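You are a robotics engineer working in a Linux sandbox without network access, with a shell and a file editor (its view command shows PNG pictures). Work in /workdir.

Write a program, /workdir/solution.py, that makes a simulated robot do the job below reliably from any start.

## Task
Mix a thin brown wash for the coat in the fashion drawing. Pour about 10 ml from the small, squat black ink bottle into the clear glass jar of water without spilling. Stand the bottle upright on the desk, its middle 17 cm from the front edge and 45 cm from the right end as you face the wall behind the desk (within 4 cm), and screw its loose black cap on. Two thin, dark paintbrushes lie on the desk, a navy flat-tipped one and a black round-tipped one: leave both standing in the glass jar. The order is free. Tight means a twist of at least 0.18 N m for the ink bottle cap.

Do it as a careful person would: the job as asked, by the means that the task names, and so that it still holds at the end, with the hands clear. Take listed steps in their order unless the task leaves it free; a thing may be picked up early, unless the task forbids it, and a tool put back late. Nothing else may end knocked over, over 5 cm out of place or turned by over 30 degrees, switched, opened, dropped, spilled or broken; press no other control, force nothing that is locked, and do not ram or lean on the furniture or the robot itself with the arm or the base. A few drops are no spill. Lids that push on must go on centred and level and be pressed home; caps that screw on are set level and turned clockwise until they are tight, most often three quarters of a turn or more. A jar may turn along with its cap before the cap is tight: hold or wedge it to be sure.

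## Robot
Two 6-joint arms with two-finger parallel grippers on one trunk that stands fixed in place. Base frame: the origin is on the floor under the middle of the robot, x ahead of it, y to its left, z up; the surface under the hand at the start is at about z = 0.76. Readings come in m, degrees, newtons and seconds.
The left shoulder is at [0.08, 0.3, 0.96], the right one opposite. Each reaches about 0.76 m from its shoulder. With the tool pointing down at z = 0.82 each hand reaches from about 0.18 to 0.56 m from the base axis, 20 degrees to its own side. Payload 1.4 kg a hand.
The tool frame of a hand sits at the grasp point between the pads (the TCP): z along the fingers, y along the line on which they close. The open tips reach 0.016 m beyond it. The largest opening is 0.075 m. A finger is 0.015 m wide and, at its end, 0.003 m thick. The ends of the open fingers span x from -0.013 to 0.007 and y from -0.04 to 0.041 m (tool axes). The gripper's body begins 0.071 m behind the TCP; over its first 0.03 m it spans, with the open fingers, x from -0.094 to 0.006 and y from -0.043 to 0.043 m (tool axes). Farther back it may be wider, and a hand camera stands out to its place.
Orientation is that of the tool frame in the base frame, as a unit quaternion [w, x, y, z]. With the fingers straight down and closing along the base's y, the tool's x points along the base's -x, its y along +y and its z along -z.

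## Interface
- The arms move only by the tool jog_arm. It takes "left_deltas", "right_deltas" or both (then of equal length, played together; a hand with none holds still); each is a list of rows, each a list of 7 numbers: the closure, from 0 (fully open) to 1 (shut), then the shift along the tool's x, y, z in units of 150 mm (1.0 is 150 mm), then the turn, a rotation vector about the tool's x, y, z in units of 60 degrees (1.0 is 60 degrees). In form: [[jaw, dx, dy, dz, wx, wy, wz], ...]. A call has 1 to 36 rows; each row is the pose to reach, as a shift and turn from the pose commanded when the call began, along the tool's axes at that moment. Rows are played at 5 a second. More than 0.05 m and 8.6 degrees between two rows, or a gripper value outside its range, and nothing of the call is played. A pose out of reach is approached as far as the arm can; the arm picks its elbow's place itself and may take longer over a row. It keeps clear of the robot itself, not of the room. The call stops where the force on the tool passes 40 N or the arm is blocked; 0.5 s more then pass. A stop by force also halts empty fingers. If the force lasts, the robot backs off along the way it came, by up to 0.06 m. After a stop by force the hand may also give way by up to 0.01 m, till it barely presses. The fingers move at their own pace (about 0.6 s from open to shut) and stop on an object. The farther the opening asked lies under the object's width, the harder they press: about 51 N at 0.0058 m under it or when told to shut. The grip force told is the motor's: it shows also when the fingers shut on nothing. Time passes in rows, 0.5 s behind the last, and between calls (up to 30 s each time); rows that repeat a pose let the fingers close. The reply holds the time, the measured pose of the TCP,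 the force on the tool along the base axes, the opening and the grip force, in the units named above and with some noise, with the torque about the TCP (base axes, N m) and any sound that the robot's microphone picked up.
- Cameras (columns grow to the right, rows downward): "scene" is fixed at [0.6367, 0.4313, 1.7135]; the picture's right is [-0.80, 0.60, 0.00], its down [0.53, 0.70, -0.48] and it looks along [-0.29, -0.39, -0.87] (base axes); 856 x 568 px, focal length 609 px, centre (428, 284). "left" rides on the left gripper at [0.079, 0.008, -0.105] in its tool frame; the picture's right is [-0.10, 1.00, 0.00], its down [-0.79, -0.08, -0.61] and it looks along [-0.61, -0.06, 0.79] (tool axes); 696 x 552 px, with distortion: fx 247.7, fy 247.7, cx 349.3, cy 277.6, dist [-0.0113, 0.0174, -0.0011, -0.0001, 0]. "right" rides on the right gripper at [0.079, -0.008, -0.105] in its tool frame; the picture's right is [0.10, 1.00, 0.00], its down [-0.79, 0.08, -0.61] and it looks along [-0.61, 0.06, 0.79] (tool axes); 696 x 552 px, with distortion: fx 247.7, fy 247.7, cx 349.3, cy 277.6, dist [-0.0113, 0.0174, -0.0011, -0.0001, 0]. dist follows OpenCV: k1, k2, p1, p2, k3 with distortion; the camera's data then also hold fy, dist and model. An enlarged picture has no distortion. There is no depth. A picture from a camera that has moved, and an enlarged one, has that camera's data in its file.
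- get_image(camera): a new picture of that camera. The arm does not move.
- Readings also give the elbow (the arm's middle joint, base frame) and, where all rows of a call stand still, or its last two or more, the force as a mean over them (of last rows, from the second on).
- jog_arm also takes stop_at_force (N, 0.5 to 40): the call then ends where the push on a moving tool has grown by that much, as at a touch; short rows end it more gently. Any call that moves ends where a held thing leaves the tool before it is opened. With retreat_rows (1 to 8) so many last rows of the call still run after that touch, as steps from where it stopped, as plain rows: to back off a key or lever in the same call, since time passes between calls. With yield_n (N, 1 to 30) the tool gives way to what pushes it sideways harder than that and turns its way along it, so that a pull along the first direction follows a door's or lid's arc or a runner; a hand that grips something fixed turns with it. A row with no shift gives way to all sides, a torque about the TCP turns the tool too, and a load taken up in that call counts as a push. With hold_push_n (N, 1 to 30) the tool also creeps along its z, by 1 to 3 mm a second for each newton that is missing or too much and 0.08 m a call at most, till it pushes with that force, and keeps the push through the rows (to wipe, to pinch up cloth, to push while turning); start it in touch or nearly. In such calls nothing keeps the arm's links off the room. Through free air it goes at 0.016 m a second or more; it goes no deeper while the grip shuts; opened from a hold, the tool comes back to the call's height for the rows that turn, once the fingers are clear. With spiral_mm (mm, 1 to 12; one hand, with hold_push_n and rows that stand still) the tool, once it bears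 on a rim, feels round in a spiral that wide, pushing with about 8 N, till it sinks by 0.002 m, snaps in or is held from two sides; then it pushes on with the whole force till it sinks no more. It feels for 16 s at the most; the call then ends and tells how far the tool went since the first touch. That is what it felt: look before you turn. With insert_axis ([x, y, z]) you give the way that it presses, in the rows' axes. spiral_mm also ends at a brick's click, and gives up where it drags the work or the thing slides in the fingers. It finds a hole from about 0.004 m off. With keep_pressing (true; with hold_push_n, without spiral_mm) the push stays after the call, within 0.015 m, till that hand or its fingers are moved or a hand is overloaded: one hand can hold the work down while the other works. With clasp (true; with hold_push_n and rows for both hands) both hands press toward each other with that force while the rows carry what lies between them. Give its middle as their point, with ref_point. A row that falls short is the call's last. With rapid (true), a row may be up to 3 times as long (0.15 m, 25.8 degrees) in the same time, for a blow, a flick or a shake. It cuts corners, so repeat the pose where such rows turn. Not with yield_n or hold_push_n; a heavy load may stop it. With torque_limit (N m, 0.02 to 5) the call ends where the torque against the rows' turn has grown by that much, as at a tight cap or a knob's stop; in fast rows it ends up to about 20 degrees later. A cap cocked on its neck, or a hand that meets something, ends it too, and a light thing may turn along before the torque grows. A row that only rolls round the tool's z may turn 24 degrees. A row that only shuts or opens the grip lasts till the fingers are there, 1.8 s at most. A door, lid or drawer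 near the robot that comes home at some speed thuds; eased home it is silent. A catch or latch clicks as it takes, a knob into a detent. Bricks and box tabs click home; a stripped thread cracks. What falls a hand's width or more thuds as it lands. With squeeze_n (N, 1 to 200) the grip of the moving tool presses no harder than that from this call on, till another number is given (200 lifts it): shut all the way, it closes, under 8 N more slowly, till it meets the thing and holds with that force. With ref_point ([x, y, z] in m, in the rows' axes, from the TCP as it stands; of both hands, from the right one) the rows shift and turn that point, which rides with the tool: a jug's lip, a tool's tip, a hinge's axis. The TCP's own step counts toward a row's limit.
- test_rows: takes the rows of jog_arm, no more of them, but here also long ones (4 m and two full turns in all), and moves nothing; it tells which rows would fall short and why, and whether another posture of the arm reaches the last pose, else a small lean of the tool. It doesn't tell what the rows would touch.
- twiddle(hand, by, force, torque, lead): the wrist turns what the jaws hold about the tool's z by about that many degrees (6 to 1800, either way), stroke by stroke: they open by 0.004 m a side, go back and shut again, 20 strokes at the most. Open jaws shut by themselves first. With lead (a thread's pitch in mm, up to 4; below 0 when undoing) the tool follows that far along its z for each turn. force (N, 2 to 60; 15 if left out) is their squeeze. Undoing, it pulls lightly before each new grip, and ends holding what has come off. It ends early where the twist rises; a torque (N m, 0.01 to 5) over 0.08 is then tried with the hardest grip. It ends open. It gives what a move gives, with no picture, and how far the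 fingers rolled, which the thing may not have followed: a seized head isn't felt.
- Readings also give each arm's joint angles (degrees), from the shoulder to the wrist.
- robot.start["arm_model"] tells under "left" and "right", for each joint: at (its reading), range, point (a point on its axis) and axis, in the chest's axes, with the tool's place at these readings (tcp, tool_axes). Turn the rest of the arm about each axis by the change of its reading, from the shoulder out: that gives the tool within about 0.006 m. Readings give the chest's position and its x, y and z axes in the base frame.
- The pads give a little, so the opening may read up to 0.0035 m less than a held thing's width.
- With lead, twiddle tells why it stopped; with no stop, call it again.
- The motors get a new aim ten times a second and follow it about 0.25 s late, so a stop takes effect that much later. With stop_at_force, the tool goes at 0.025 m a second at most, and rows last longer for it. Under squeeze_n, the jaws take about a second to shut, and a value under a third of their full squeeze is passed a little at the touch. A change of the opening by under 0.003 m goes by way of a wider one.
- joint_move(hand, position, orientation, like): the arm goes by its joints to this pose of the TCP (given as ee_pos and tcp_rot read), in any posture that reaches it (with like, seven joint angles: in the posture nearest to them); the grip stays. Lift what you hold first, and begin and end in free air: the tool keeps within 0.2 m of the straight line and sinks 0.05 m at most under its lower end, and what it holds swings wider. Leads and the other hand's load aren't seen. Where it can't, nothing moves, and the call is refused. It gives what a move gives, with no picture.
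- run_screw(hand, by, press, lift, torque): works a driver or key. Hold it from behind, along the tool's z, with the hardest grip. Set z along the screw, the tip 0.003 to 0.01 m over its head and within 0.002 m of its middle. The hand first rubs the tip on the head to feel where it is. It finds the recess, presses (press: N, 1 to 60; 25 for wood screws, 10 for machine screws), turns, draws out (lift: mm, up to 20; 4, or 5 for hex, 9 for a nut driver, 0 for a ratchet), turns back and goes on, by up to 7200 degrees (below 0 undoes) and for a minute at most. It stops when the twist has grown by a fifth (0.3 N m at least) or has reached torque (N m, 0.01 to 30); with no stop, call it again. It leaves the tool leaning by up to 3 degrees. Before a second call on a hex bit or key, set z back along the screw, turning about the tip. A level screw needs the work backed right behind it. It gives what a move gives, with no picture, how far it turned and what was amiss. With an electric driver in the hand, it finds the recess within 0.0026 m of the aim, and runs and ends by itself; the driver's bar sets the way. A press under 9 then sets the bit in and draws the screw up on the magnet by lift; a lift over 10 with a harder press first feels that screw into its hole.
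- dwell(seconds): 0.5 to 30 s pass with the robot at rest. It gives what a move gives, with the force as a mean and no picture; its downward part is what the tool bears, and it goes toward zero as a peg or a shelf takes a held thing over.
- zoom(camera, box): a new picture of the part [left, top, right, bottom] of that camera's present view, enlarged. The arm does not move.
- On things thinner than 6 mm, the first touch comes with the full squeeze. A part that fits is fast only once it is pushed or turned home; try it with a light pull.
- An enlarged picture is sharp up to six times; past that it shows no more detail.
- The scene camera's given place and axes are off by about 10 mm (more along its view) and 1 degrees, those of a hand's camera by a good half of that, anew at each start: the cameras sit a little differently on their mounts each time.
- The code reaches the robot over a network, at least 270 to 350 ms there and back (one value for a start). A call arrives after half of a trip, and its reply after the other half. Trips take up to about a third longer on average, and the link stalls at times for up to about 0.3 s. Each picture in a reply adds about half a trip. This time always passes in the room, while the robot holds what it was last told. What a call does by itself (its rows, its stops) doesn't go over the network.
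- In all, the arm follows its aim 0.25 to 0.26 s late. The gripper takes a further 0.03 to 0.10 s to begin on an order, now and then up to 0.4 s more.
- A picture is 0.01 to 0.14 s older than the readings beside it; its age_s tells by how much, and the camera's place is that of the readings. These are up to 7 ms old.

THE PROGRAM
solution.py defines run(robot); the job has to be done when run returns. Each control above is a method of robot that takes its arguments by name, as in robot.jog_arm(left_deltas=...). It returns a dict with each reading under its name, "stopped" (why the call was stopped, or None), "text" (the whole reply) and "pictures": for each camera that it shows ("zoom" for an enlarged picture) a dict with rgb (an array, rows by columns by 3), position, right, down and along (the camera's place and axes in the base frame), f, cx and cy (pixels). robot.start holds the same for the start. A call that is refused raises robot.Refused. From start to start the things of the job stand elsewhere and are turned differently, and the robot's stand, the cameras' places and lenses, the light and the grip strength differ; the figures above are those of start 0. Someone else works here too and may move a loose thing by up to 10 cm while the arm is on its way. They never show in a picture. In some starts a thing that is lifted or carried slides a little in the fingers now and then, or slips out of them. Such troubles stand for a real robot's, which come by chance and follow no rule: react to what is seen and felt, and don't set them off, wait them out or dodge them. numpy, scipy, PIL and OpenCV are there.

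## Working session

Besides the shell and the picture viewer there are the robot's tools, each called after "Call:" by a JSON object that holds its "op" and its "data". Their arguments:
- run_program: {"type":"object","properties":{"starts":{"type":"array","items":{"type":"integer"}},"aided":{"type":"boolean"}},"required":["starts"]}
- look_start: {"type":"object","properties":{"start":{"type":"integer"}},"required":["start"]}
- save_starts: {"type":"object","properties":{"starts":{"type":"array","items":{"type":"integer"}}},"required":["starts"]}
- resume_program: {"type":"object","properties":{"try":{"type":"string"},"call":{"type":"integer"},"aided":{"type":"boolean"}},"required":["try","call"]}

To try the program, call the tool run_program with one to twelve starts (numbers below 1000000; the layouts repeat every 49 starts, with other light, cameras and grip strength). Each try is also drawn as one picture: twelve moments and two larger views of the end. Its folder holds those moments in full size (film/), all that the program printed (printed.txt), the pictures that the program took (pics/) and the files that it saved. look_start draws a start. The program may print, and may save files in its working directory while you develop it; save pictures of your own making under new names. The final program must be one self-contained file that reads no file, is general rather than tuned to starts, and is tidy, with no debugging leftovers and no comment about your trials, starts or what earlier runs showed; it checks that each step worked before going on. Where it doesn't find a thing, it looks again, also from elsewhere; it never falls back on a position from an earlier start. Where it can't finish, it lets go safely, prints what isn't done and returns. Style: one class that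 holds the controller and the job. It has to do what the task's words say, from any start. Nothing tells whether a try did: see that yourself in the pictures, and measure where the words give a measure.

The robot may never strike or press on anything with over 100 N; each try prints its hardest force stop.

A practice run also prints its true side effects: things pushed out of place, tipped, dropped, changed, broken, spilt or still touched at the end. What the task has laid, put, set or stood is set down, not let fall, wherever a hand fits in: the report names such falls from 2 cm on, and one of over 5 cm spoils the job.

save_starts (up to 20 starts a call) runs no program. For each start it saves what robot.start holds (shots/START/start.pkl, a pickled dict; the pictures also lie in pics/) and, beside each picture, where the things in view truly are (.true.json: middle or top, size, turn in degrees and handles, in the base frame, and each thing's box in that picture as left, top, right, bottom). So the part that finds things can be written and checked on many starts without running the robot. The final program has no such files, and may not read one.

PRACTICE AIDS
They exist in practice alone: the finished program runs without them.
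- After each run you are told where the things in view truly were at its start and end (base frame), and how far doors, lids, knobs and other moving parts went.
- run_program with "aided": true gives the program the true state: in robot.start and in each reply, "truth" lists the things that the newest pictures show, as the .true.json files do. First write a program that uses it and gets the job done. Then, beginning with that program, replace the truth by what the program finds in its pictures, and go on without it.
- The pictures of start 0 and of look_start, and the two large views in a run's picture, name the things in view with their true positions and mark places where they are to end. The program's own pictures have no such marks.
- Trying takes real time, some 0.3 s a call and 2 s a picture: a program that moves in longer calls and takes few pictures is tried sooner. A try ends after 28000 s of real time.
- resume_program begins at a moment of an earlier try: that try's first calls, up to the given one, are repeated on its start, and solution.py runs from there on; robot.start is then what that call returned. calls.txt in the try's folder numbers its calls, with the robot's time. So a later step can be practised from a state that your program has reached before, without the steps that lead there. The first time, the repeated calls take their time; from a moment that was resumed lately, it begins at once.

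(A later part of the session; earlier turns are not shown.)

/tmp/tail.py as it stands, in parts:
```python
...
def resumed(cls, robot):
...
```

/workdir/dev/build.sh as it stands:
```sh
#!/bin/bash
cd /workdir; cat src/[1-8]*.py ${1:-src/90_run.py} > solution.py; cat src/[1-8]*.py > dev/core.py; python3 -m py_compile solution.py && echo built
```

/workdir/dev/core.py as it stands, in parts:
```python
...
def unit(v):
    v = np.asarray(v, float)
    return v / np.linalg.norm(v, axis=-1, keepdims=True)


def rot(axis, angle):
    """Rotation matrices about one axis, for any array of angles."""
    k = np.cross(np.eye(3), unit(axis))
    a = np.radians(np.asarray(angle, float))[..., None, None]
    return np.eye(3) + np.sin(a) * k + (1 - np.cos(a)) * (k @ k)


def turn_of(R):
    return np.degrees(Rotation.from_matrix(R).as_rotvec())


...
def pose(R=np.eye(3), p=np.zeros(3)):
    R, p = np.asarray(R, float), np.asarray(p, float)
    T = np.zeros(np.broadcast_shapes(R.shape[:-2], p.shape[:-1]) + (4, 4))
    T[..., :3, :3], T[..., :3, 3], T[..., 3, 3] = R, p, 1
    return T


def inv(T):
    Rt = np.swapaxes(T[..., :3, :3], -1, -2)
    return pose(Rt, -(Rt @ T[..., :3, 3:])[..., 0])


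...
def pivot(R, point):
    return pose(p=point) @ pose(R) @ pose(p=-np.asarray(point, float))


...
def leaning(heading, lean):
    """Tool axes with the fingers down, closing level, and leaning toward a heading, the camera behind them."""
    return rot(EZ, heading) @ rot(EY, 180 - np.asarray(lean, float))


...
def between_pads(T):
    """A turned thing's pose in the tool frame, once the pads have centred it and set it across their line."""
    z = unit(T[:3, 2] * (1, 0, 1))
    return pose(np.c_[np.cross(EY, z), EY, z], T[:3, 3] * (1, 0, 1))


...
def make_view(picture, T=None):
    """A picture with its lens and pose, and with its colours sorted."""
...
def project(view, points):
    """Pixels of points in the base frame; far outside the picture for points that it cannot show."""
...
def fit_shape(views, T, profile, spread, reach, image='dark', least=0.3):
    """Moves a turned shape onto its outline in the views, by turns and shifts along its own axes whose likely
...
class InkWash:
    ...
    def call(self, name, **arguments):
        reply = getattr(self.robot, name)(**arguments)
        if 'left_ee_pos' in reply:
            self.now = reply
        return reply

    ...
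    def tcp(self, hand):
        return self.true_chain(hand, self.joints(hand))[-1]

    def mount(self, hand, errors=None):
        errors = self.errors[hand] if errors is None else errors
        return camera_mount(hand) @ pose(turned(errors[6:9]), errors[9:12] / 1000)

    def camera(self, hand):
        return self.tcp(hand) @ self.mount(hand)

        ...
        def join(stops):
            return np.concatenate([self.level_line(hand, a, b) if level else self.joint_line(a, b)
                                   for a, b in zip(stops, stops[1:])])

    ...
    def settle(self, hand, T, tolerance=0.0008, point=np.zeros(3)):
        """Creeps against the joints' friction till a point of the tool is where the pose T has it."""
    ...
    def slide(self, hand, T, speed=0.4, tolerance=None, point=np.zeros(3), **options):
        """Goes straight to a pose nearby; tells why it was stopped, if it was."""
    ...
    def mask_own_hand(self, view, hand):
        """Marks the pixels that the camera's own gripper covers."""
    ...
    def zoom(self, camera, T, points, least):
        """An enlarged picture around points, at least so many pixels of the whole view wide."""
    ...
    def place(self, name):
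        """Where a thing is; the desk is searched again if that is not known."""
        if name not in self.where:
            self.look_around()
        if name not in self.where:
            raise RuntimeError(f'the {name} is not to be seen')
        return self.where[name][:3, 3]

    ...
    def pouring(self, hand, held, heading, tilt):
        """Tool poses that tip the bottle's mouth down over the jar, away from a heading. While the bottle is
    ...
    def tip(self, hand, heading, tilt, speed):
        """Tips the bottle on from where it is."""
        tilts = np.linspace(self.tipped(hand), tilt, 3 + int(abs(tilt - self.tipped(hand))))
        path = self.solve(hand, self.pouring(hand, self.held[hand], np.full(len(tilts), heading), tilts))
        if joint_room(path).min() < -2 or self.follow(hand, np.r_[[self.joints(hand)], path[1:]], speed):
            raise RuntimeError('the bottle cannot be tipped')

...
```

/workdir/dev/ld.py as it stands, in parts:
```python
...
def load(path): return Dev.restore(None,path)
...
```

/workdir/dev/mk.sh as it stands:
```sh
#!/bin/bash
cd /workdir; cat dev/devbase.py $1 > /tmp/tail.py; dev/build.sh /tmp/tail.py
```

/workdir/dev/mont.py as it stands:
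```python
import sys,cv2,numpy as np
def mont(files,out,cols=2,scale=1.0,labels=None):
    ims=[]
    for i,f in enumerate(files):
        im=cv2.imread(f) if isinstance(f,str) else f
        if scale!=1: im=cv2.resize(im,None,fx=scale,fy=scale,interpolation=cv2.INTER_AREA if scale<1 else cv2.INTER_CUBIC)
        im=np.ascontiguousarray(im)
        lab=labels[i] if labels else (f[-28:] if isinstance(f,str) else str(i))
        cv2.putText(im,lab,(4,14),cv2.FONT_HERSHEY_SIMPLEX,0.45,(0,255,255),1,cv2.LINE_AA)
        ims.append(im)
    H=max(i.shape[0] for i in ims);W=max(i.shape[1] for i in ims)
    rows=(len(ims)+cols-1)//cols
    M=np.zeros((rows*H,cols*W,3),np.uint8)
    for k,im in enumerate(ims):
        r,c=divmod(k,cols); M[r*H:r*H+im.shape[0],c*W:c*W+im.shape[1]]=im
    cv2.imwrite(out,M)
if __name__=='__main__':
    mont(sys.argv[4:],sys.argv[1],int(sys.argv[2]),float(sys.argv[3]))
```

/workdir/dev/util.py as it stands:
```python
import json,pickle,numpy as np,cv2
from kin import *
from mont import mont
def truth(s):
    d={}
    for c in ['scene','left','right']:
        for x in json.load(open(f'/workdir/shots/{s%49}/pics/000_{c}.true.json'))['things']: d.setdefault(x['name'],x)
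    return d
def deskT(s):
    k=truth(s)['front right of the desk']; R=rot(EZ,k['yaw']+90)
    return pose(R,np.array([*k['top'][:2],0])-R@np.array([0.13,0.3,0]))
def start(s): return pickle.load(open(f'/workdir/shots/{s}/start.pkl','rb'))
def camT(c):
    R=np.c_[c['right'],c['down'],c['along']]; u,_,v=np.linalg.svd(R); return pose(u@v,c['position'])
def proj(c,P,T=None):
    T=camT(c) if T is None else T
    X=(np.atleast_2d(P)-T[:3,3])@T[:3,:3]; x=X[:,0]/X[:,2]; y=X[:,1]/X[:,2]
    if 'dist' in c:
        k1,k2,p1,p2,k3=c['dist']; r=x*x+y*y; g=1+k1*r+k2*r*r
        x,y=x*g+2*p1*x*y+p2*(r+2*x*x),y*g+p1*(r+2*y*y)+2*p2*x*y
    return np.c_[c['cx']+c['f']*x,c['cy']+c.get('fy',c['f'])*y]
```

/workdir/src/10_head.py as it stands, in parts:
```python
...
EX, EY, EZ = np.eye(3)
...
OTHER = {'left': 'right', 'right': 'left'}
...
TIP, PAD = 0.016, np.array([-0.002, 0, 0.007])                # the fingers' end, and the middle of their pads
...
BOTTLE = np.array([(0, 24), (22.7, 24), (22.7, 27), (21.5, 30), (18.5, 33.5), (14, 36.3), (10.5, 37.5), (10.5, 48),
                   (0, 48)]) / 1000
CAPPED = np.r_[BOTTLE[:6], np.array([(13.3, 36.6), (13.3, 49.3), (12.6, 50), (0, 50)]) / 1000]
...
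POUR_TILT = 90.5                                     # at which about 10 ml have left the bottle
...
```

View /workdir/view/a.png

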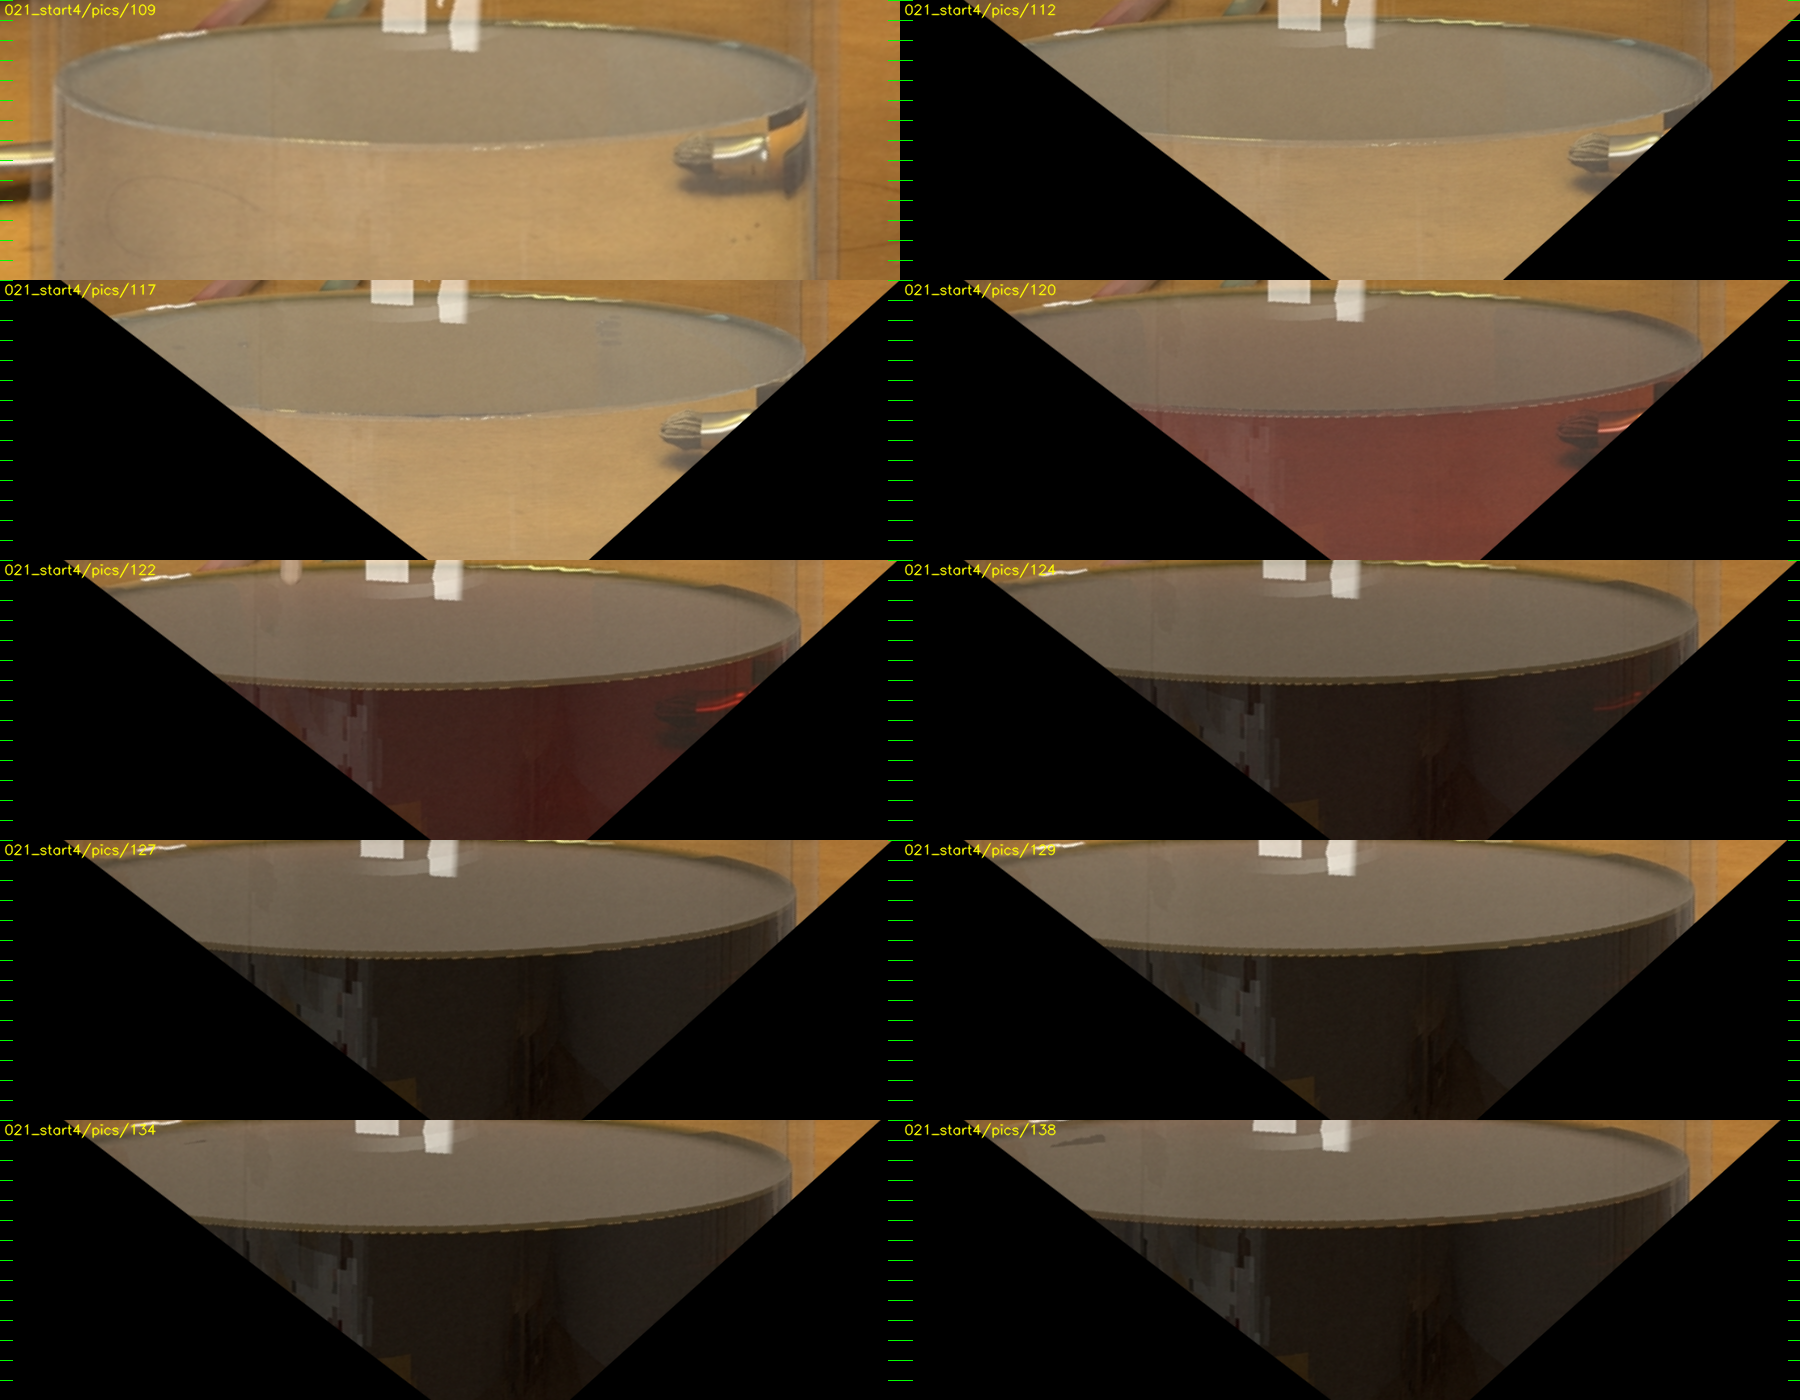

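```bash
cd /workdir && cat > dev/e8.py <<'EOF'

def run(robot):
    global OVERHANG
    job, ex = resumed(Talk, robot); hand, heading = ex['hand'], ex['heading']; o = OTHER[hand]
    vs = open('/workdir/dev/variants.txt').read().split('\n'); open('/workdir/dev/variants.txt', 'w').write('\n'.join(vs[1:]))
    OVERHANG, speed = map(float, vs[0].split()); print('variant', vs[0])
    P = job.place('jar') + 0.125 * EZ
    C = job.camera(o); d = unit(P - C[:3, 3]); want = C[:3, :3] @ unit([0, -0.35, 1])
    ax = np.cross(want, d)
    job.slide(o, pivot(rot(ax, np.degrees(np.arcsin(np.linalg.norm(ax)))), C[:3, 3]) @ job.tcp(o))
    job.tip(hand, heading, 60, 0.3)
    job.tip(hand, heading, 68, 0.3)
    job.settle(hand, job.pouring(hand, job.held[hand], heading, np.array(68.0)), 0.0015)
    uv = project(make_view(job.lenses[o], job.camera(o)), job.place('jar') + 0.095 * EZ)
    box = [int(x) for x in np.r_[uv - (80, 63), uv + (80, 63)]]
    got = [robot.zoom(camera=o, box=box)]
    job.tip(hand, heading, POUR_TILT, speed)
    got += [(robot.zoom(camera=o, box=box)) for k in range(1)]
    job.call('dwell', seconds=3)
    job.tip(hand, heading, 50, 0.6)
    got.append(robot.zoom(camera=o, box=box))
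    for k, r in enumerate(got): cv2.imwrite('side%03d.png' % k, r['pictures']['zoom']['rgb'][..., ::-1])
EOF
printf '0.012 0.5\n-0.016 0.5\n' > dev/variants.txt
dev/mk.sh dev/e8.py
```

```text
built
```

Call:
{"op": "resume_program", "data": {"try": "020_start4", "call": 84}}

```text
start 4: the program ran to its end; ended at 195 s after 10 calls; force stops 0; side effects: ink tipped; ink is still touched; picture: runs/025_start4/film.png
truly, at the start (base frame, m): ink bottle middle [0.491, -0.372, 0.784], turned 77.0 degrees; jar of clean water middle [0.503, 0.09, 0.814], turned 42.0 degrees; front right of the desk top [0.43, -0.35, 0.76], turned -90.0 degrees; navy flat brush middle [0.369, 0.02, 0.763], turned -90.0 degrees; black round brush middle [0.53, 0.22, 0.763], turned 90.0 degrees; green sketching pencil middle [0.605, -0.314, 0.764], turned 7.0 degrees; blunt red pencil middle [0.637, -0.325, 0.764], turned 6.0 degrees; eraser middle [0.6, -0.5, 0.766], turned -70.0 degrees; cap of the olive green tube middle [0.613, 0.589, 0.775], turned -101.0 degrees; coat study middle [0.745, 0.188, 0.76], its own corners [[0.598, 0.295, 0.76], [0.595, 0.085, 0.76], [0.892, 0.081, 0.76], [0.895, 0.291, 0.76]], 100% lying open; hair dryer middle [0.785, -0.421, 0.787], turned -91.0 degrees; green paint palette middle [0.755, 0.402, 0.762], turned -91.0 degrees; tube of olive green paint middle [0.666, 0.579, 0.768], turned -101.0 degrees; long yellow brush middle [0.706, -0.056, 0.765], turned 132.0 degrees; charcoal pencil middle [0.728, -0.082, 0.764], turned -37.0 degrees; navy fine liner middle [0.706, -0.04, 0.765], turned -48.0 degrees
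truly, at the end (base frame, m): ink bottle middle [0.514, 0.096, 0.914], turned -154.0 degrees; jar of clean water middle [0.503, 0.09, 0.814], turned 42.0 degrees; front right of the desk top [0.43, -0.35, 0.76], turned -90.0 degrees; navy flat brush middle [0.369, 0.02, 0.763], turned -90.0 degrees; black round brush middle [0.53, 0.22, 0.763], turned 90.0 degrees; ink bottle cap middle [0.714, -0.008, 0.766], turned -90.0 degrees; navy fine liner middle [0.706, -0.04, 0.765], turned -48.0 degrees; long yellow brush middle [0.706, -0.056, 0.765], turned 132.0 degrees; coat study middle [0.745, 0.188, 0.76], its own corners [[0.598, 0.295, 0.76], [0.595, 0.085, 0.76], [0.892, 0.081, 0.76], [0.895, 0.291, 0.76]], 100% lying open; cap of the burnt sienna tube middle [0.643, 0.419, 0.772], turned -90.0 degrees; charcoal pencil middle [0.728, -0.082, 0.764], turned -37.0 degrees; white pastel pencil middle [0.755, -0.086, 0.764], turned -30.0 degrees; green paint palette middle [0.755, 0.402, 0.762], turned -91.0 degrees; rinse cup middle [0.858, 0.233, 0.807], turned -90.0 degrees; tube of olive green paint middle [0.666, 0.579, 0.768], turned -101.0 degrees; wide red brush middle [0.928, 0.086, 0.765], turned 2.0 degrees
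resuming /workdir/runs/020_start4/tipped084.key 0.00040000000000006697
variant 0.012 0.5
[86 177s] tip (np.float64(7.5), 60, 0.3) 59.5 lip [-11.   -1.4 148.3]
[87 180s] tip (np.float64(7.5), 68, 0.3) 67.7 lip [-13.   -2.2 143. ]
[89 185s] tip (np.float64(7.5), 90.5, 0.5) 90.5 lip [-10.7  -3.  130.1]
[91 194s] tip (np.float64(7.5), 50, 0.6) 50.4 lip [-14.4   1.5 158. ]
```

Call:
{"op": "resume_program", "data": {"try": "020_start4", "call": 84}}

```text
start 4: the program ran to its end; ended at 196 s after 11 calls; force stops 0; side effects: ink tipped; ink is still touched; picture: runs/026_start4/film.png
truly, at the start (base frame, m): ink bottle middle [0.491, -0.372, 0.784], turned 77.0 degrees; jar of clean water middle [0.503, 0.09, 0.814], turned 42.0 degrees; front right of the desk top [0.43, -0.35, 0.76], turned -90.0 degrees; navy flat brush middle [0.369, 0.02, 0.763], turned -90.0 degrees; black round brush middle [0.53, 0.22, 0.763], turned 90.0 degrees; green sketching pencil middle [0.605, -0.314, 0.764], turned 7.0 degrees; blunt red pencil middle [0.637, -0.325, 0.764], turned 6.0 degrees; eraser middle [0.6, -0.5, 0.766], turned -70.0 degrees; cap of the olive green tube middle [0.613, 0.589, 0.775], turned -101.0 degrees; coat study middle [0.745, 0.188, 0.76], its own corners [[0.598, 0.295, 0.76], [0.595, 0.085, 0.76], [0.892, 0.081, 0.76], [0.895, 0.291, 0.76]], 100% lying open; hair dryer middle [0.785, -0.421, 0.787], turned -91.0 degrees; green paint palette middle [0.755, 0.402, 0.762], turned -91.0 degrees; tube of olive green paint middle [0.666, 0.579, 0.768], turned -101.0 degrees; long yellow brush middle [0.706, -0.056, 0.765], turned 132.0 degrees; charcoal pencil middle [0.728, -0.082, 0.764], turned -37.0 degrees; navy fine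 liner middle [0.706, -0.04, 0.765], turned -48.0 degrees
truly, at the end (base frame, m): ink bottle middle [0.542, 0.1, 0.914], turned -154.0 degrees; jar of clean water middle [0.503, 0.09, 0.814], turned 42.0 degrees; front right of the desk top [0.43, -0.35, 0.76], turned -90.0 degrees; navy flat brush middle [0.369, 0.02, 0.763], turned -90.0 degrees; black round brush middle [0.53, 0.22, 0.763], turned 90.0 degrees; ink bottle cap middle [0.714, -0.008, 0.766], turned -90.0 degrees; navy fine liner middle [0.706, -0.04, 0.765], turned -48.0 degrees; coat study middle [0.745, 0.188, 0.76], its own corners [[0.598, 0.295, 0.76], [0.595, 0.085, 0.76], [0.892, 0.081, 0.76], [0.895, 0.291, 0.76]], 100% lying open; long yellow brush middle [0.706, -0.056, 0.765], turned 132.0 degrees; charcoal pencil middle [0.728, -0.082, 0.764], turned -37.0 degrees; cap of the burnt sienna tube middle [0.643, 0.419, 0.772], turned -90.0 degrees; white pastel pencil middle [0.755, -0.086, 0.764], turned -30.0 degrees; rinse cup middle [0.858, 0.233, 0.807], turned -90.0 degrees; green paint palette middle [0.755, 0.402, 0.762], turned -91.0 degrees; wide red brush middle [0.928, 0.086, 0.765], turned 2.0 degrees; tube of burnt sienna paint middle [0.91, 0.282, 0.776], turned -118.0 degrees
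resuming /workdir/runs/020_start4/tipped084.key 0.00040000000000006697
variant -0.016 0.5
[86 176s] tip (np.float64(7.5), 60, 0.3) 59.4 lip [ 15.8   1.8 143.2]
[87 179s] tip (np.float64(7.5), 68, 0.3) 67.6 lip [ 15.3   1.  142.1]
[90 186s] tip (np.float64(7.5), 90.5, 0.5) 90.5 lip [ 17.    1.4 130.4]
[92 195s] tip (np.float64(7.5), 50, 0.6) 50.6 lip [ 13.5   5.6 158.8]
```

```bash
cd /workdir; dev/py dev/mont.py view/a.png 3 0.85 runs/025_start4/side*.png runs/026_start4/side*.png
```

```text
(no output)
```

View /workdir/view/a.png

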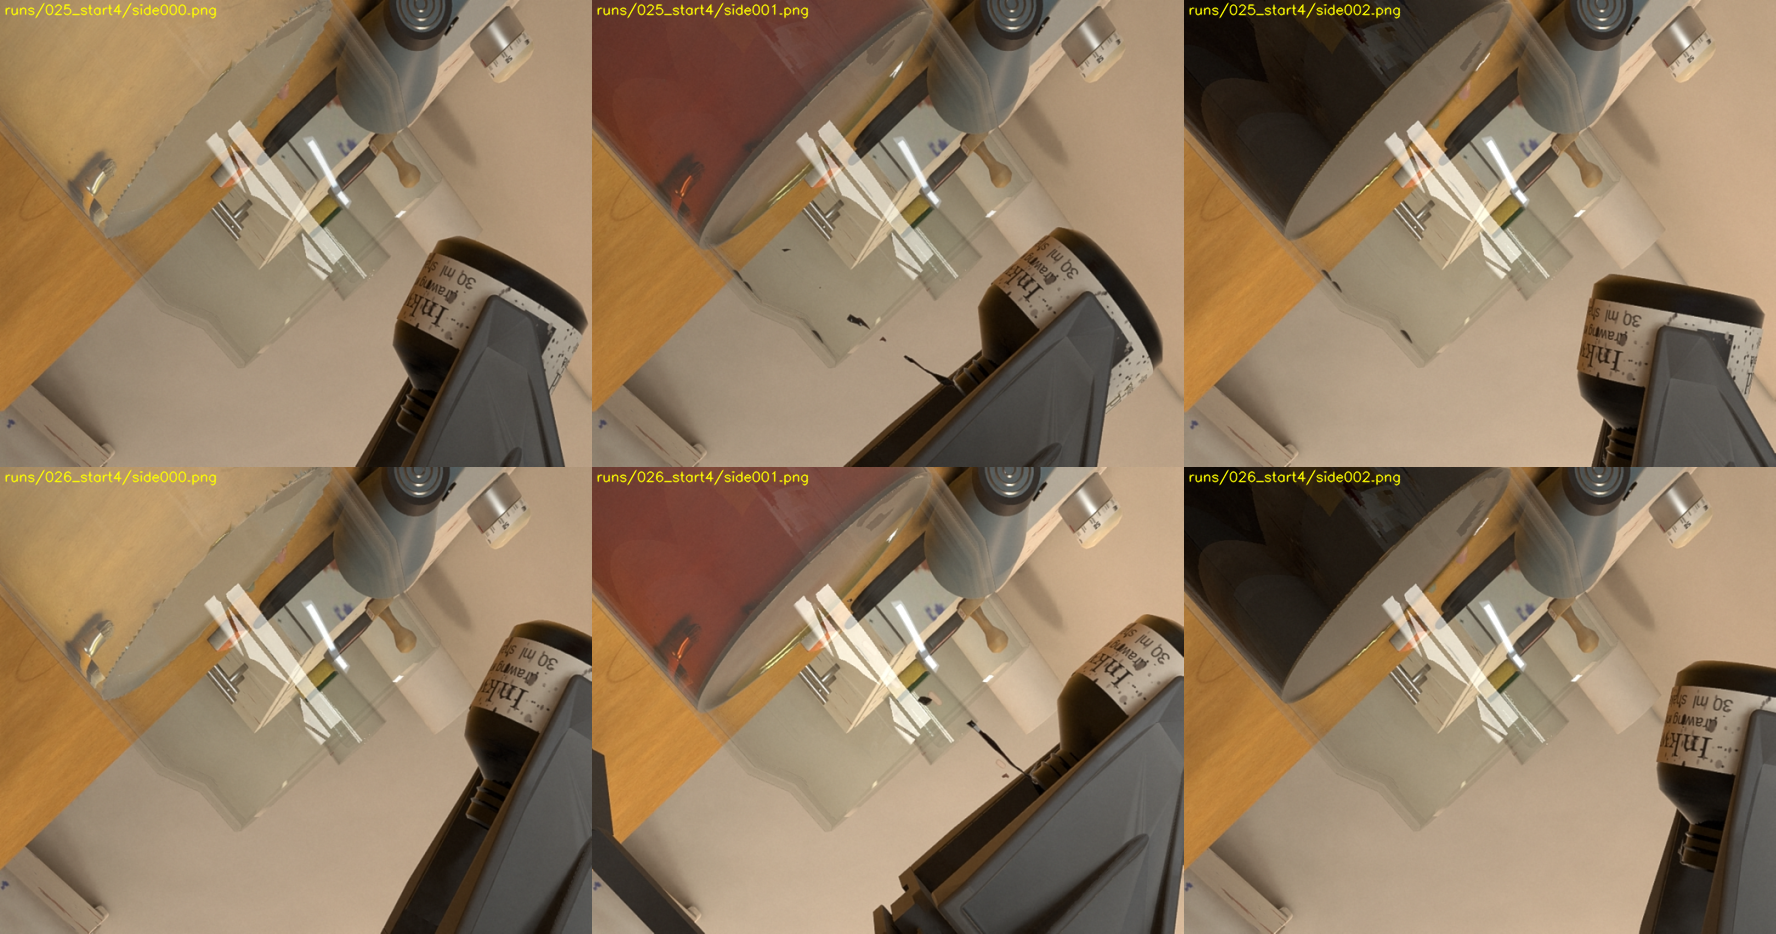

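```bash
cd /workdir && grep -n 'held\|hold\|>\|tip\|Trouble' runs/017_start13/printed.txt | cut -c1-200 | head -120
```

```text
3:[59 136s] > pour
4:[59 136s] > pick right bottle
9:[78 190s] hold right bottle 0.0438 60.1 lean 8 F [-2.8, 2.0, 0.4]
10:[80 192s] close right bottle held sup 0.85 [-0.2  0.1  0.5] [-0.   0.6 -0. ] at [ 0.399 -0.292  0.789] tilt 0.6 ([0.407, -0.291, 0.812], -84.0, 1)
12:[88 219s] close right bottle held sup 0.85 [ 0.4 -0.   5. ] [ 0.   1.2 -0. ] at [ 0.329 -0.012  0.88 ] tilt 1.6 ([0.337, -0.01, 0.903], 145.0, 2)
13:[89 224s] tip (np.float64(120.0), 55, 0.6) 54.8 lip [ -6.4   8.3 156.9]
14:[90 224s] close right bottle held sup 0.89 [-0.2  0.  -0.2] [ 0.   0.5 -0. ] at [0.365 0.081 0.897] tilt 54.3 ([0.381, 0.066, 0.911], 161.0, 55)
15:[91 227s] tip (np.float64(120.0), 70, 0.3) 69.7 lip [ -4.5   5.6 145.4]
16:[99 242s] tip (np.float64(120.0), 82, 0.06) 81.5 lip [ -5.7   7.9 135.4]
17:[100 242s] close right bottle held sup 0.00 [0. 0. 0.] [0. 0. 0.] at [0.363 0.084 0.898] tilt 81.5 ([0.382, 0.064, 0.902], -170.0, 80)
18:[101 249s] tip (np.float64(120.0), 90.5, 0.06) 90.1 lip [ -4.9   5.4 129.4]
19:[103 260s] tip (np.float64(120.0), 0, 0.6) 0.8 lip [-60.8 -52.5 163.5]
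20:[103 260s] > put right
21:[104 260s] close right bottle held sup 0.87 [-0.6 -0.   1.1] [0.  0.9 0. ] at [ 0.328 -0.011  0.877] tilt 1.5 ([0.336, -0.009, 0.899], 146.0, 2)
22:[107 271s] close right bottle held sup 0.82 [2.1 0.  0.7] [-0.   1.1  0. ] at [ 0.363 -0.124  0.792] tilt 1.2 ([0.372, -0.124, 0.817], -9.0, 8)
25:[113 280s] > let_go right
29:[117 286s] > start_cap
30:[117 286s] > pick left cap
35:[146 340s] hold left cap 0.0256 41.7 lean 40 F [-1.2, 0.1, 0.2]
36:[147 342s] > hand_over left
37:[148 342s] close left cap held sup 0.70 [0.6 0.  0.2] [-0.   0.3 -0. ] at [0.596 0.094 0.781] tilt 0.9 ([0.603, 0.097, 0.787], -89.0, 179)
38:[150 349s] close left cap held sup 1.00 [ 0.6 -0.1 -0.2] [ 0.  -0.4 -0. ] at [0.503 0.017 0.89 ] tilt 73.6 ([0.512, 0.026, 0.889], -17.0, 74)
39:[152 355s] close left cap held sup 1.00 [ 0.6 -0.  -0.2] [ 0.  -0.2 -0. ] at [0.503 0.017 0.889] tilt 73.8 ([0.512, 0.027, 0.888], -17.0, 74)
41:[163 372s] hold right cap 0.0259 41.5 lean 74 F [-3.5, -1.3, 0.2]
42:[163 372s] > let_go left
43:[166 382s] > lay_cap_on right
44:[168 388s] close right cap held sup 1.00 [-0.9  0.2  4.9] [-0.   0.7  0. ] at [ 0.36  -0.121  0.876] tilt 0.7 ([0.369, -0.122, 0.873], 54.0, 0)
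46:[172 391s] close right cap held sup 0.69 [-0.5  0.1  0.6] [-0.   0.1 -0. ] at [ 0.361 -0.123  0.844] tilt 0.6 ([0.37, -0.125, 0.842], 54.0, 0)
50:[184 406s] > turn_cap right
53:[187 417s] > let_go right
55:[189 428s] > run_cap_down
59:[204 453s] hold right cap 0.0259 41.8 lean 0 F [1.1, 0.1, 0.4]
60:[204 453s] > turn_cap right
63:[207 465s] > let_go right
67:[223 493s] hold right cap 0.0256 42.3 lean 0 F [-1.3, -1.7, 0.5]
68:[223 493s] > turn_cap right
71:[226 500s] > let_go right
74:[229 504s] > tighten_cap
100:[287 642s] > stand_bottle
101:[287 642s] > carry bottle
102:[287 642s] > pick right bottle
107:[305 686s] hold right bottle 0.0438 60.0 lean 1 F [-0.5, 0.5, -0.2]
108:[306 688s] > put right
109:[307 688s] close right bottle held sup 0.89 [ 0.3  0.  -0.5] [-0.   0.1  0. ] at [ 0.353 -0.131  0.79 ] tilt 1.3 ([0.363, -0.129, 0.813], 26.0, 1)
110:[309 694s] close right bottle held sup 0.90 [ 0.3  0.  -0.5] [-0. -0.  0.] at [ 0.361 -0.107  0.792] tilt 0.4 ([0.37, -0.105, 0.816], 86.0, 0)
113:[314 703s] > let_go right
117:[318 710s] > stand_brush black brush
118:[318 710s] > pick left black brush
122:[338 763s] hold left black brush 0.0026 37.2 lean 0 F [-1.6, 0.0, 1.4]
123:[340 765s] close left black brush held sup 0.88 [1.2 0.  0.7] [ 0.1  1.7 -0. ] at [0.338 0.316 0.79 ] tilt 87.6 ([0.428, 0.32, 0.789], 90.0, 91)
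136:Trouble: the jar is not where it was.
138:[344 778s] > put left
139:[345 778s] close left black brush held sup 0.64 [ 2.2 -0.   1.6] [-0.   2.6 -0. ] at [0.399 0.032 0.892] tilt 9.6 ([0.409, 0.026, 0.974], 90.0, 6)
140:[348 790s] close left black brush held sup 0.88 [-0.8  0.   0.1] [ 0.   0.1 -0. ] at [ 0.325 -0.005  0.796] tilt 89.6 ([0.294, -0.073, 0.805], -30.0, 85)
143:[354 801s] > let_go left
147:[359 816s] > stand_brush black brush
148:[359 816s] > look_around
151:[402 940s] > pick left black brush
164:Trouble: the jar is not where it was.
167:[405 946s] > stand_brush black brush
168:[405 946s] > look_around
181:Trouble: the jar is not to be seen.
188:    if self.now['time_s'] - self.t0 > LIMIT: raise SystemError('time')
```

```bash
cd /workdir && dev/py dev/mont.py view/a.png 3 0.9 runs/017_start13/c{080,088,090,104,107,307}_0_bottl.png
```

```text
(no output)
```

View /workdir/view/a.png

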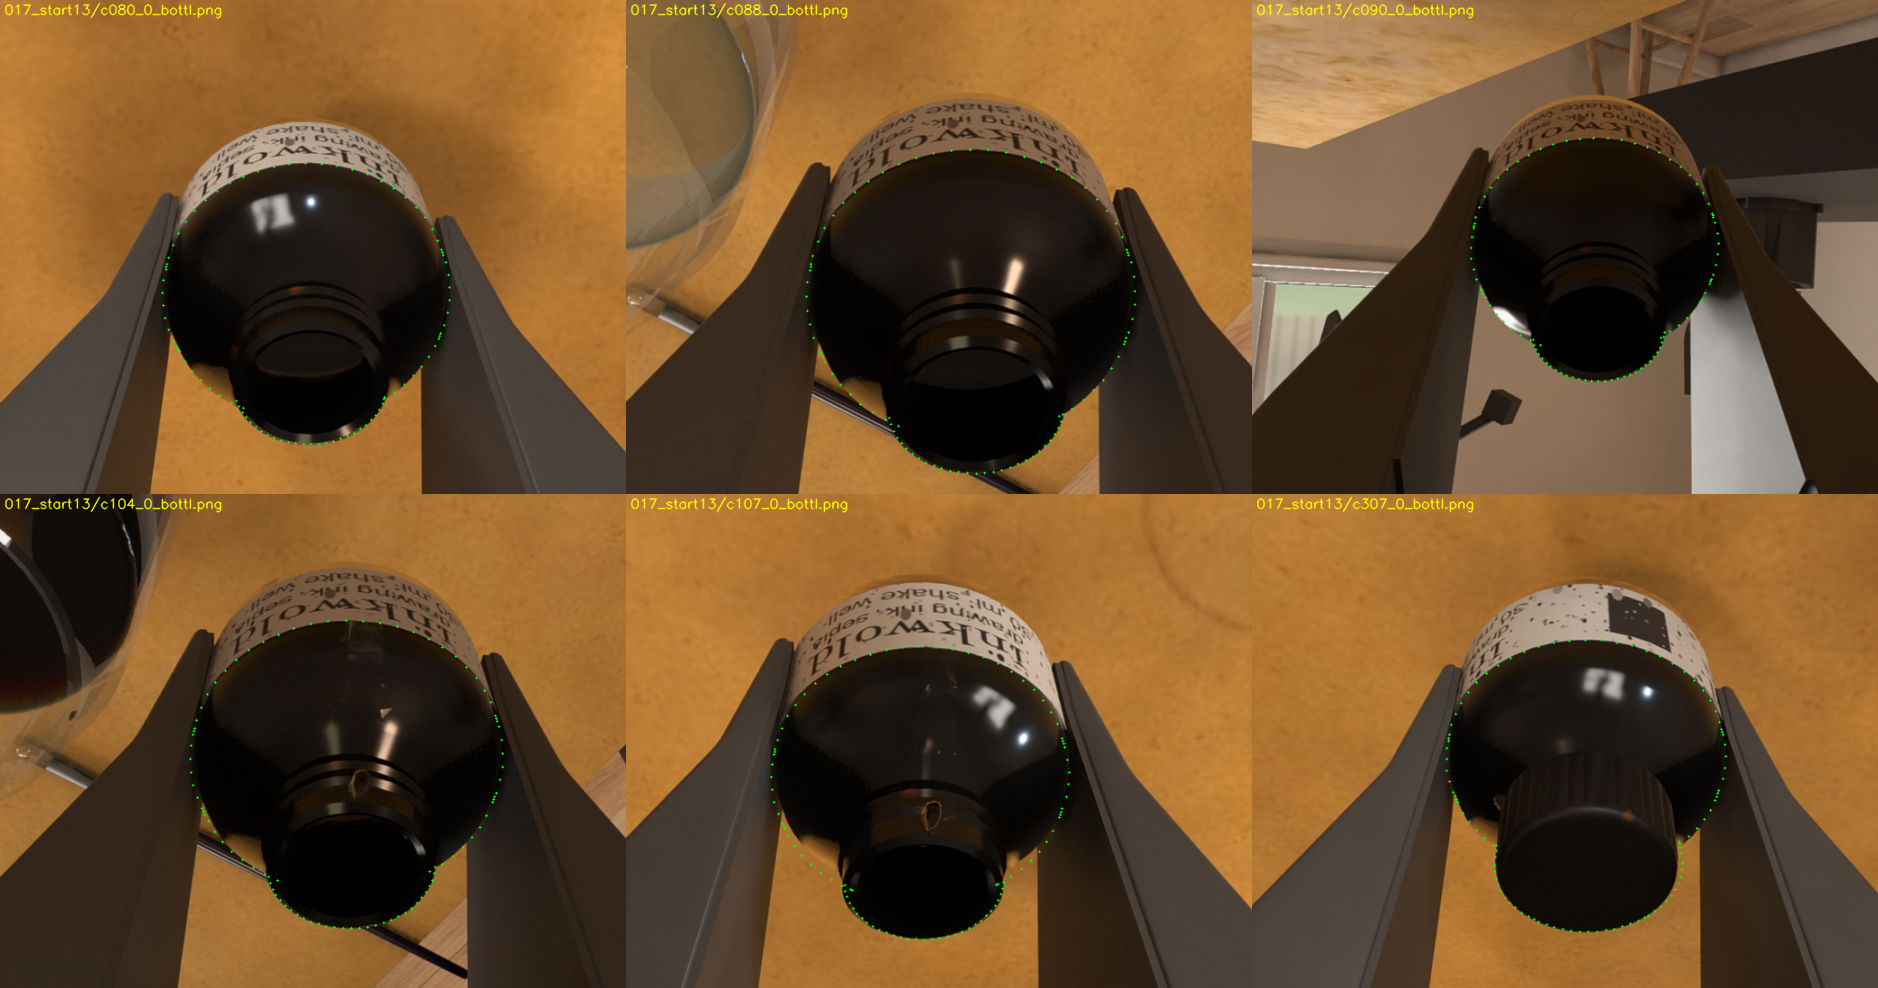

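```bash
cd /workdir && cat > dev/t25.py <<'EOF'
exec(open('/workdir/dev/ld.py').read())
import json,glob,re,os
from mont import mont as M
def zooms(run):
    calls=[int(l.split()[0]) for l in open(run+'/calls.txt') if l.split() and l.split()[-1]=='zoom']
    fs=sorted(glob.glob(run+'/pics/*_zoom.png'),key=lambda f:int(os.path.basename(f).split('_')[0]))
    return dict(zip(calls,fs))
def view_of(f,T):
    j=json.load(open(f[:-4]+'.json')); j['rgb']=cv2.imread(f)[...,::-1].copy(); return make_view(j,T)
def held_sets(starts):
  for s in starts:
    run=f'/workdir/runs/017_start{s}'; job,_=load(sorted(glob.glob(run+'/pour*.pkl'))[0]); Z=zooms(run); capped=False; group=None
    for l in open(run+'/printed.txt'):
        if '> run_cap_down' in l: capped=True
        m=re.match(r'\[(\d+) .*\] hold (\w+) bottle \S+ \S+ lean (\d+)',l)
        if m:
            if group: yield group
            group=dict(s=s,hand=m[2],lean=float(m[3]),capped=capped,pics=[],job=job)
        m=re.match(r'\[(\d+) .*\] close (\w+) bottle held sup (\S+).*tilt (\S+) .* (\d+)\)',l)
        if m and group: group['pics'].append((int(m[1]),Z[int(m[1])],float(m[4]),int(m[5])))
    if group: yield group
def tool_view(g,f):
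    job=g['job']; v=view_of(f,job.mount(g['hand'])); job.now=dict(job.now); job.now[g['hand']+'_opening']=0.0447; job.mask_own_hand(v,g['hand']); return v
if __name__=='__main__':
  ims=[]
  for g in held_sets([13,1,2,4,5,23,25,43]):
    prof=CAPPED if g['capped'] else BOTTLE; T0=None
    for n,f,tilt,true in g['pics']:
        v=tool_view(g,f)
        if T0 is None:
            c=[]
            for lean in {g['lean'],-g['lean']}:
                R=leaning(0,lean); T=inv(pose(R,0.018*EZ-R@PAD)); T=between_pads(T)
                c.append((fit_shape([v],T,prof,(0.3,1,0,4,0.5,4),0.008,least=0.25)[1],lean,T))
            T0=max(c,key=lambda x:x[0])[2]; print(g['s'],g['hand'],'lean',max(c,key=lambda x:x[0])[1],'capped',g['capped'])
        P=pose(p=0.024*EZ); pr=prof-(0,0.024)
        out=[]
        for spread in ((0.3,3,0,4,0.5,4),(0.3,12,0,5,0.5,5)):
            T,sup=fit_shape([v],T0@P,pr,spread,0.008,least=0.25)
            T,sup=fit_shape([v],T,pr,spread,0.004,least=0.25)
            D=inv(T0@P)@T; out.append('sup %.2f x %5.1f z %5.1f rot %5.1f'%(sup,D[0,3]*1000,D[2,3]*1000,turn_of(D[:3,:3])[1]))
        print('   ',n,' | '.join(out),'| tilt',tilt,true)
EOF
dev/py dev/t25.py
```

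```text
13 right lean -8.0 capped False
    80 sup 0.85 x   0.5 z  -0.1 rot   0.8 | sup 0.85 x   0.5 z  -0.2 rot   1.1 | tilt 0.6 1
    88 sup 0.84 x   1.2 z   4.5 rot   1.5 | sup 0.84 x   1.1 z   4.3 rot   2.7 | tilt 1.6 2
    90 sup 0.89 x   1.3 z   4.3 rot   1.9 | sup 0.88 x   1.1 z   4.1 rot   3.1 | tilt 54.3 55
    100 sup 0.87 x   1.3 z   5.3 rot   1.6 | sup 0.92 x   0.5 z   5.0 rot   6.7 | tilt 81.5 80
    104 sup 0.86 x   1.0 z   5.6 rot   2.6 | sup 0.78 x   0.8 z   5.5 rot   3.7 | tilt 1.5 2
    107 sup 0.81 x   4.1 z   5.1 rot   1.4 | sup 0.81 x   2.1 z   5.4 rot  10.0 | tilt 1.2 8
13 right lean 1.0 capped True
    307 sup 0.90 x  -0.0 z  -2.0 rot  -0.6 | sup 0.89 x   0.1 z  -2.0 rot  -1.2 | tilt 1.3 1
    309 sup 0.90 x  -0.1 z  -1.9 rot  -0.7 | sup 0.89 x   0.1 z  -1.9 rot  -1.6 | tilt 0.4 0
1 right lean 0.0 capped False
    80 sup 0.83 x  -0.3 z  -0.1 rot   0.7 | sup 0.82 x  -0.4 z  -0.1 rot   1.0 | tilt 1.2 1
    83 sup 0.85 x  -0.7 z   0.1 rot   1.4 | sup 0.82 x  -1.3 z   0.1 rot   4.3 | tilt 0.6 0
1 left lean -8.0 capped False
    116 sup 0.76 x  -0.5 z   2.4 rot   1.9 | sup 0.76 x  -0.6 z   2.3 rot   2.1 | tilt 0.3 0
    120 sup 0.91 x  -0.8 z   3.0 rot   1.2 | sup 0.93 x  -0.8 z   2.9 rot   1.4 | tilt 0.4 0
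    122 sup 0.96 x  -0.7 z   3.0 rot   0.3 | sup 0.93 x  -0.9 z   2.5 rot   2.8 | tilt 54.2 54
    125 sup 0.85 x  -0.5 z   2.5 rot   0.7 | sup 0.86 x  -0.8 z   2.1 rot   3.5 | tilt 82.0 81
    129 sup 0.91 x  -0.8 z   3.0 rot   1.2 | sup 0.93 x  -0.8 z   2.9 rot   1.7 | tilt 0.4 1
    131 sup 0.93 x  -0.8 z   3.1 rot   1.0 | sup 0.91 x  -0.8 z   3.0 rot   1.3 | tilt 0.3 0
2 right lean -8.0 capped False
    78 sup 0.92 x  -1.1 z   0.7 rot   0.9 | sup 0.81 x  -1.0 z   1.3 rot  -1.4 | tilt 0.7 0
    81 sup 0.93 x  -1.3 z   0.9 rot   1.2 | sup 0.91 x  -1.4 z   0.7 rot   2.1 | tilt 0.9 1
    83 sup 0.93 x  -1.4 z   0.8 rot   1.3 | sup 0.93 x  -1.4 z   0.7 rot   1.8 | tilt 54.0 55
    87 sup 0.66 x  -0.8 z  -0.0 rot   0.2 | sup 0.63 x  -0.7 z   0.5 rot  -1.8 | tilt 81.7 82
    92 sup 0.91 x  -1.3 z   0.8 rot   1.4 | sup 0.91 x  -1.4 z   0.7 rot   1.9 | tilt 0.5 0
    94 sup 0.85 x  -1.1 z   0.8 rot   0.7 | sup 0.83 x  -1.2 z   0.5 rot   2.2 | tilt 0.7 0
2 right lean 0.0 capped True
    307 sup 0.98 x  -1.4 z  -1.4 rot   0.1 | sup 0.98 x  -1.4 z  -1.4 rot   0.1 | tilt 0.9 0
    309 sup 0.96 x  -1.6 z  -1.3 rot   0.1 | sup 0.96 x  -1.7 z  -1.3 rot   0.3 | tilt 0.4 0
4 right lean 0.0 capped False
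    77 sup 0.91 x  -0.3 z   0.3 rot   0.7 | sup 0.86 x  -0.4 z  -0.0 rot   2.3 | tilt 0.3 0
    80 sup 0.89 x  -0.4 z   0.5 rot   0.6 | sup 0.86 x  -0.5 z   0.4 rot   1.1 | tilt 0.8 0
    82 sup 0.89 x  -0.3 z   0.1 rot   0.6 | sup 0.88 x  -0.3 z   0.0 rot   1.3 | tilt 54.3 54
    86 sup 0.96 x  -0.5 z   0.4 rot   0.7 | sup 0.96 x  -0.5 z   0.5 rot   0.7 | tilt 81.5 82
    91 sup 0.86 x  -0.4 z   0.4 rot   0.6 | sup 0.86 x  -0.4 z   0.4 rot   0.9 | tilt 1.0 1
    93 sup 0.88 x  -0.4 z   0.4 rot   0.7 | sup 0.86 x  -0.5 z   0.4 rot   1.1 | tilt 0.9 1
5 right lean 49.0 capped False
    76 sup 0.71 x  -1.1 z  -1.4 rot   1.0 | sup 0.71 x  -1.4 z  -1.5 rot   1.2 | tilt 1.2 1
    78 sup 0.76 x  -1.8 z  -1.5 rot   1.3 | sup 0.78 x  -2.3 z  -1.6 rot   1.7 | tilt 0.8 1
5 left lean 0.0 capped False
    111 sup 0.88 x  -0.5 z  -0.1 rot   0.3 | sup 0.85 x  -0.5 z  -0.2 rot   0.8 | tilt 0.8 1
    114 sup 0.82 x  -0.3 z  -0.5 rot   0.8 | sup 0.87 x  -0.0 z  -0.2 rot  -1.4 | tilt 0.8 0
    116 sup 0.86 x  -0.2 z  -0.5 rot   0.1 | sup 0.89 x   0.0 z  -0.4 rot  -1.6 | tilt 54.2 54
    122 sup 0.89 x  -0.1 z  -0.6 rot  -0.1 | sup 0.86 x  -0.2 z  -0.6 rot   0.2 | tilt 82.3 82
    127 sup 0.84 x  -0.4 z  -0.3 rot   0.6 | sup 0.87 x  -0.1 z  -0.2 rot  -1.4 | tilt 0.6 0
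    129 sup 0.81 x  -0.4 z  -0.5 rot   1.3 | sup 0.87 x  -0.0 z  -0.2 rot  -1.6 | tilt 1.4 1
23 right lean 0.0 capped False
    73 sup 0.86 x  -0.1 z  -0.5 rot   1.2 | sup 0.86 x  -0.3 z  -0.5 rot   1.9 | tilt 0.8 1
    80 sup 0.86 x  -0.4 z  -0.2 rot   1.0 | sup 0.83 x  -0.5 z  -0.2 rot   1.4 | tilt 0.3 0
    82 sup 0.84 x  -0.2 z  -0.5 rot   1.1 | sup 0.83 x  -0.3 z  -0.5 rot   1.5 | tilt 54.1 55
    89 sup 0.58 x  -1.3 z   0.3 rot   0.3 | sup 0.58 x  -0.6 z   0.4 rot  -2.7 | tilt 81.8 82
    94 sup 0.87 x  -0.4 z  -0.2 rot   0.9 | sup 0.84 x  -0.4 z  -0.3 rot   1.2 | tilt 0.2 1
    96 sup 0.84 x  -0.3 z  -0.4 rot   1.2 | sup 0.85 x  -0.5 z  -0.4 rot   2.4 | tilt 1.2 1
25 right lean -8.0 capped False
    99 sup 0.88 x  -0.2 z   1.2 rot   1.5 | sup 0.88 x  -0.2 z   1.2 rot   1.6 | tilt 1.3 0
    106 sup 0.85 x  -0.3 z   1.5 rot   1.2 | sup 0.88 x  -0.3 z   1.5 rot   1.3 | tilt 0.8 0
    108 sup 0.91 x  -0.4 z   1.6 rot   1.5 | sup 0.93 x  -0.4 z   1.6 rot   1.6 | tilt 53.3 54
    113 sup 0.88 x  -0.4 z   1.9 rot   0.9 | sup 0.88 x  -0.4 z   1.8 rot   0.9 | tilt 80.9 81
    117 sup 0.87 x  -0.7 z   1.8 rot   1.4 | sup 0.87 x  -0.7 z   1.7 rot   1.8 | tilt 1.4 1
    119 sup 0.82 x  -0.6 z   1.5 rot   1.9 | sup 0.84 x  -0.7 z   1.5 rot   2.0 | tilt 0.9 1
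43 left lean 8.0 capped False
    71 sup 0.72 x  -3.3 z  -2.0 rot  -2.2 | sup 0.85 x  -2.2 z  -1.6 rot  -8.5 | tilt 0.8 1
    74 sup 0.65 x  -3.3 z  -2.1 rot  -1.8 | sup 0.84 x  -2.4 z   0.3 rot -15.1 | tilt 0.6 0
    76 sup 0.75 x  -3.6 z  -2.0 rot  -1.1 | sup 0.77 x  -2.4 z   0.3 rot -14.9 | tilt 54.0 54
    79 sup 0.59 x   1.1 z  -7.2 rot  -1.6 | sup 0.60 x   1.0 z  -6.3 rot  -5.6 | tilt 81.7 81
    83 sup 0.66 x  -4.3 z  -2.5 rot  -1.9 | sup 0.84 x  -3.6 z   0.0 rot -14.5 | tilt 1.1 1
    85 sup 0.75 x  -5.3 z  -2.5 rot  -2.1 | sup 0.87 x  -4.5 z  -2.3 rot  -6.1 | tilt 0.7 1
```

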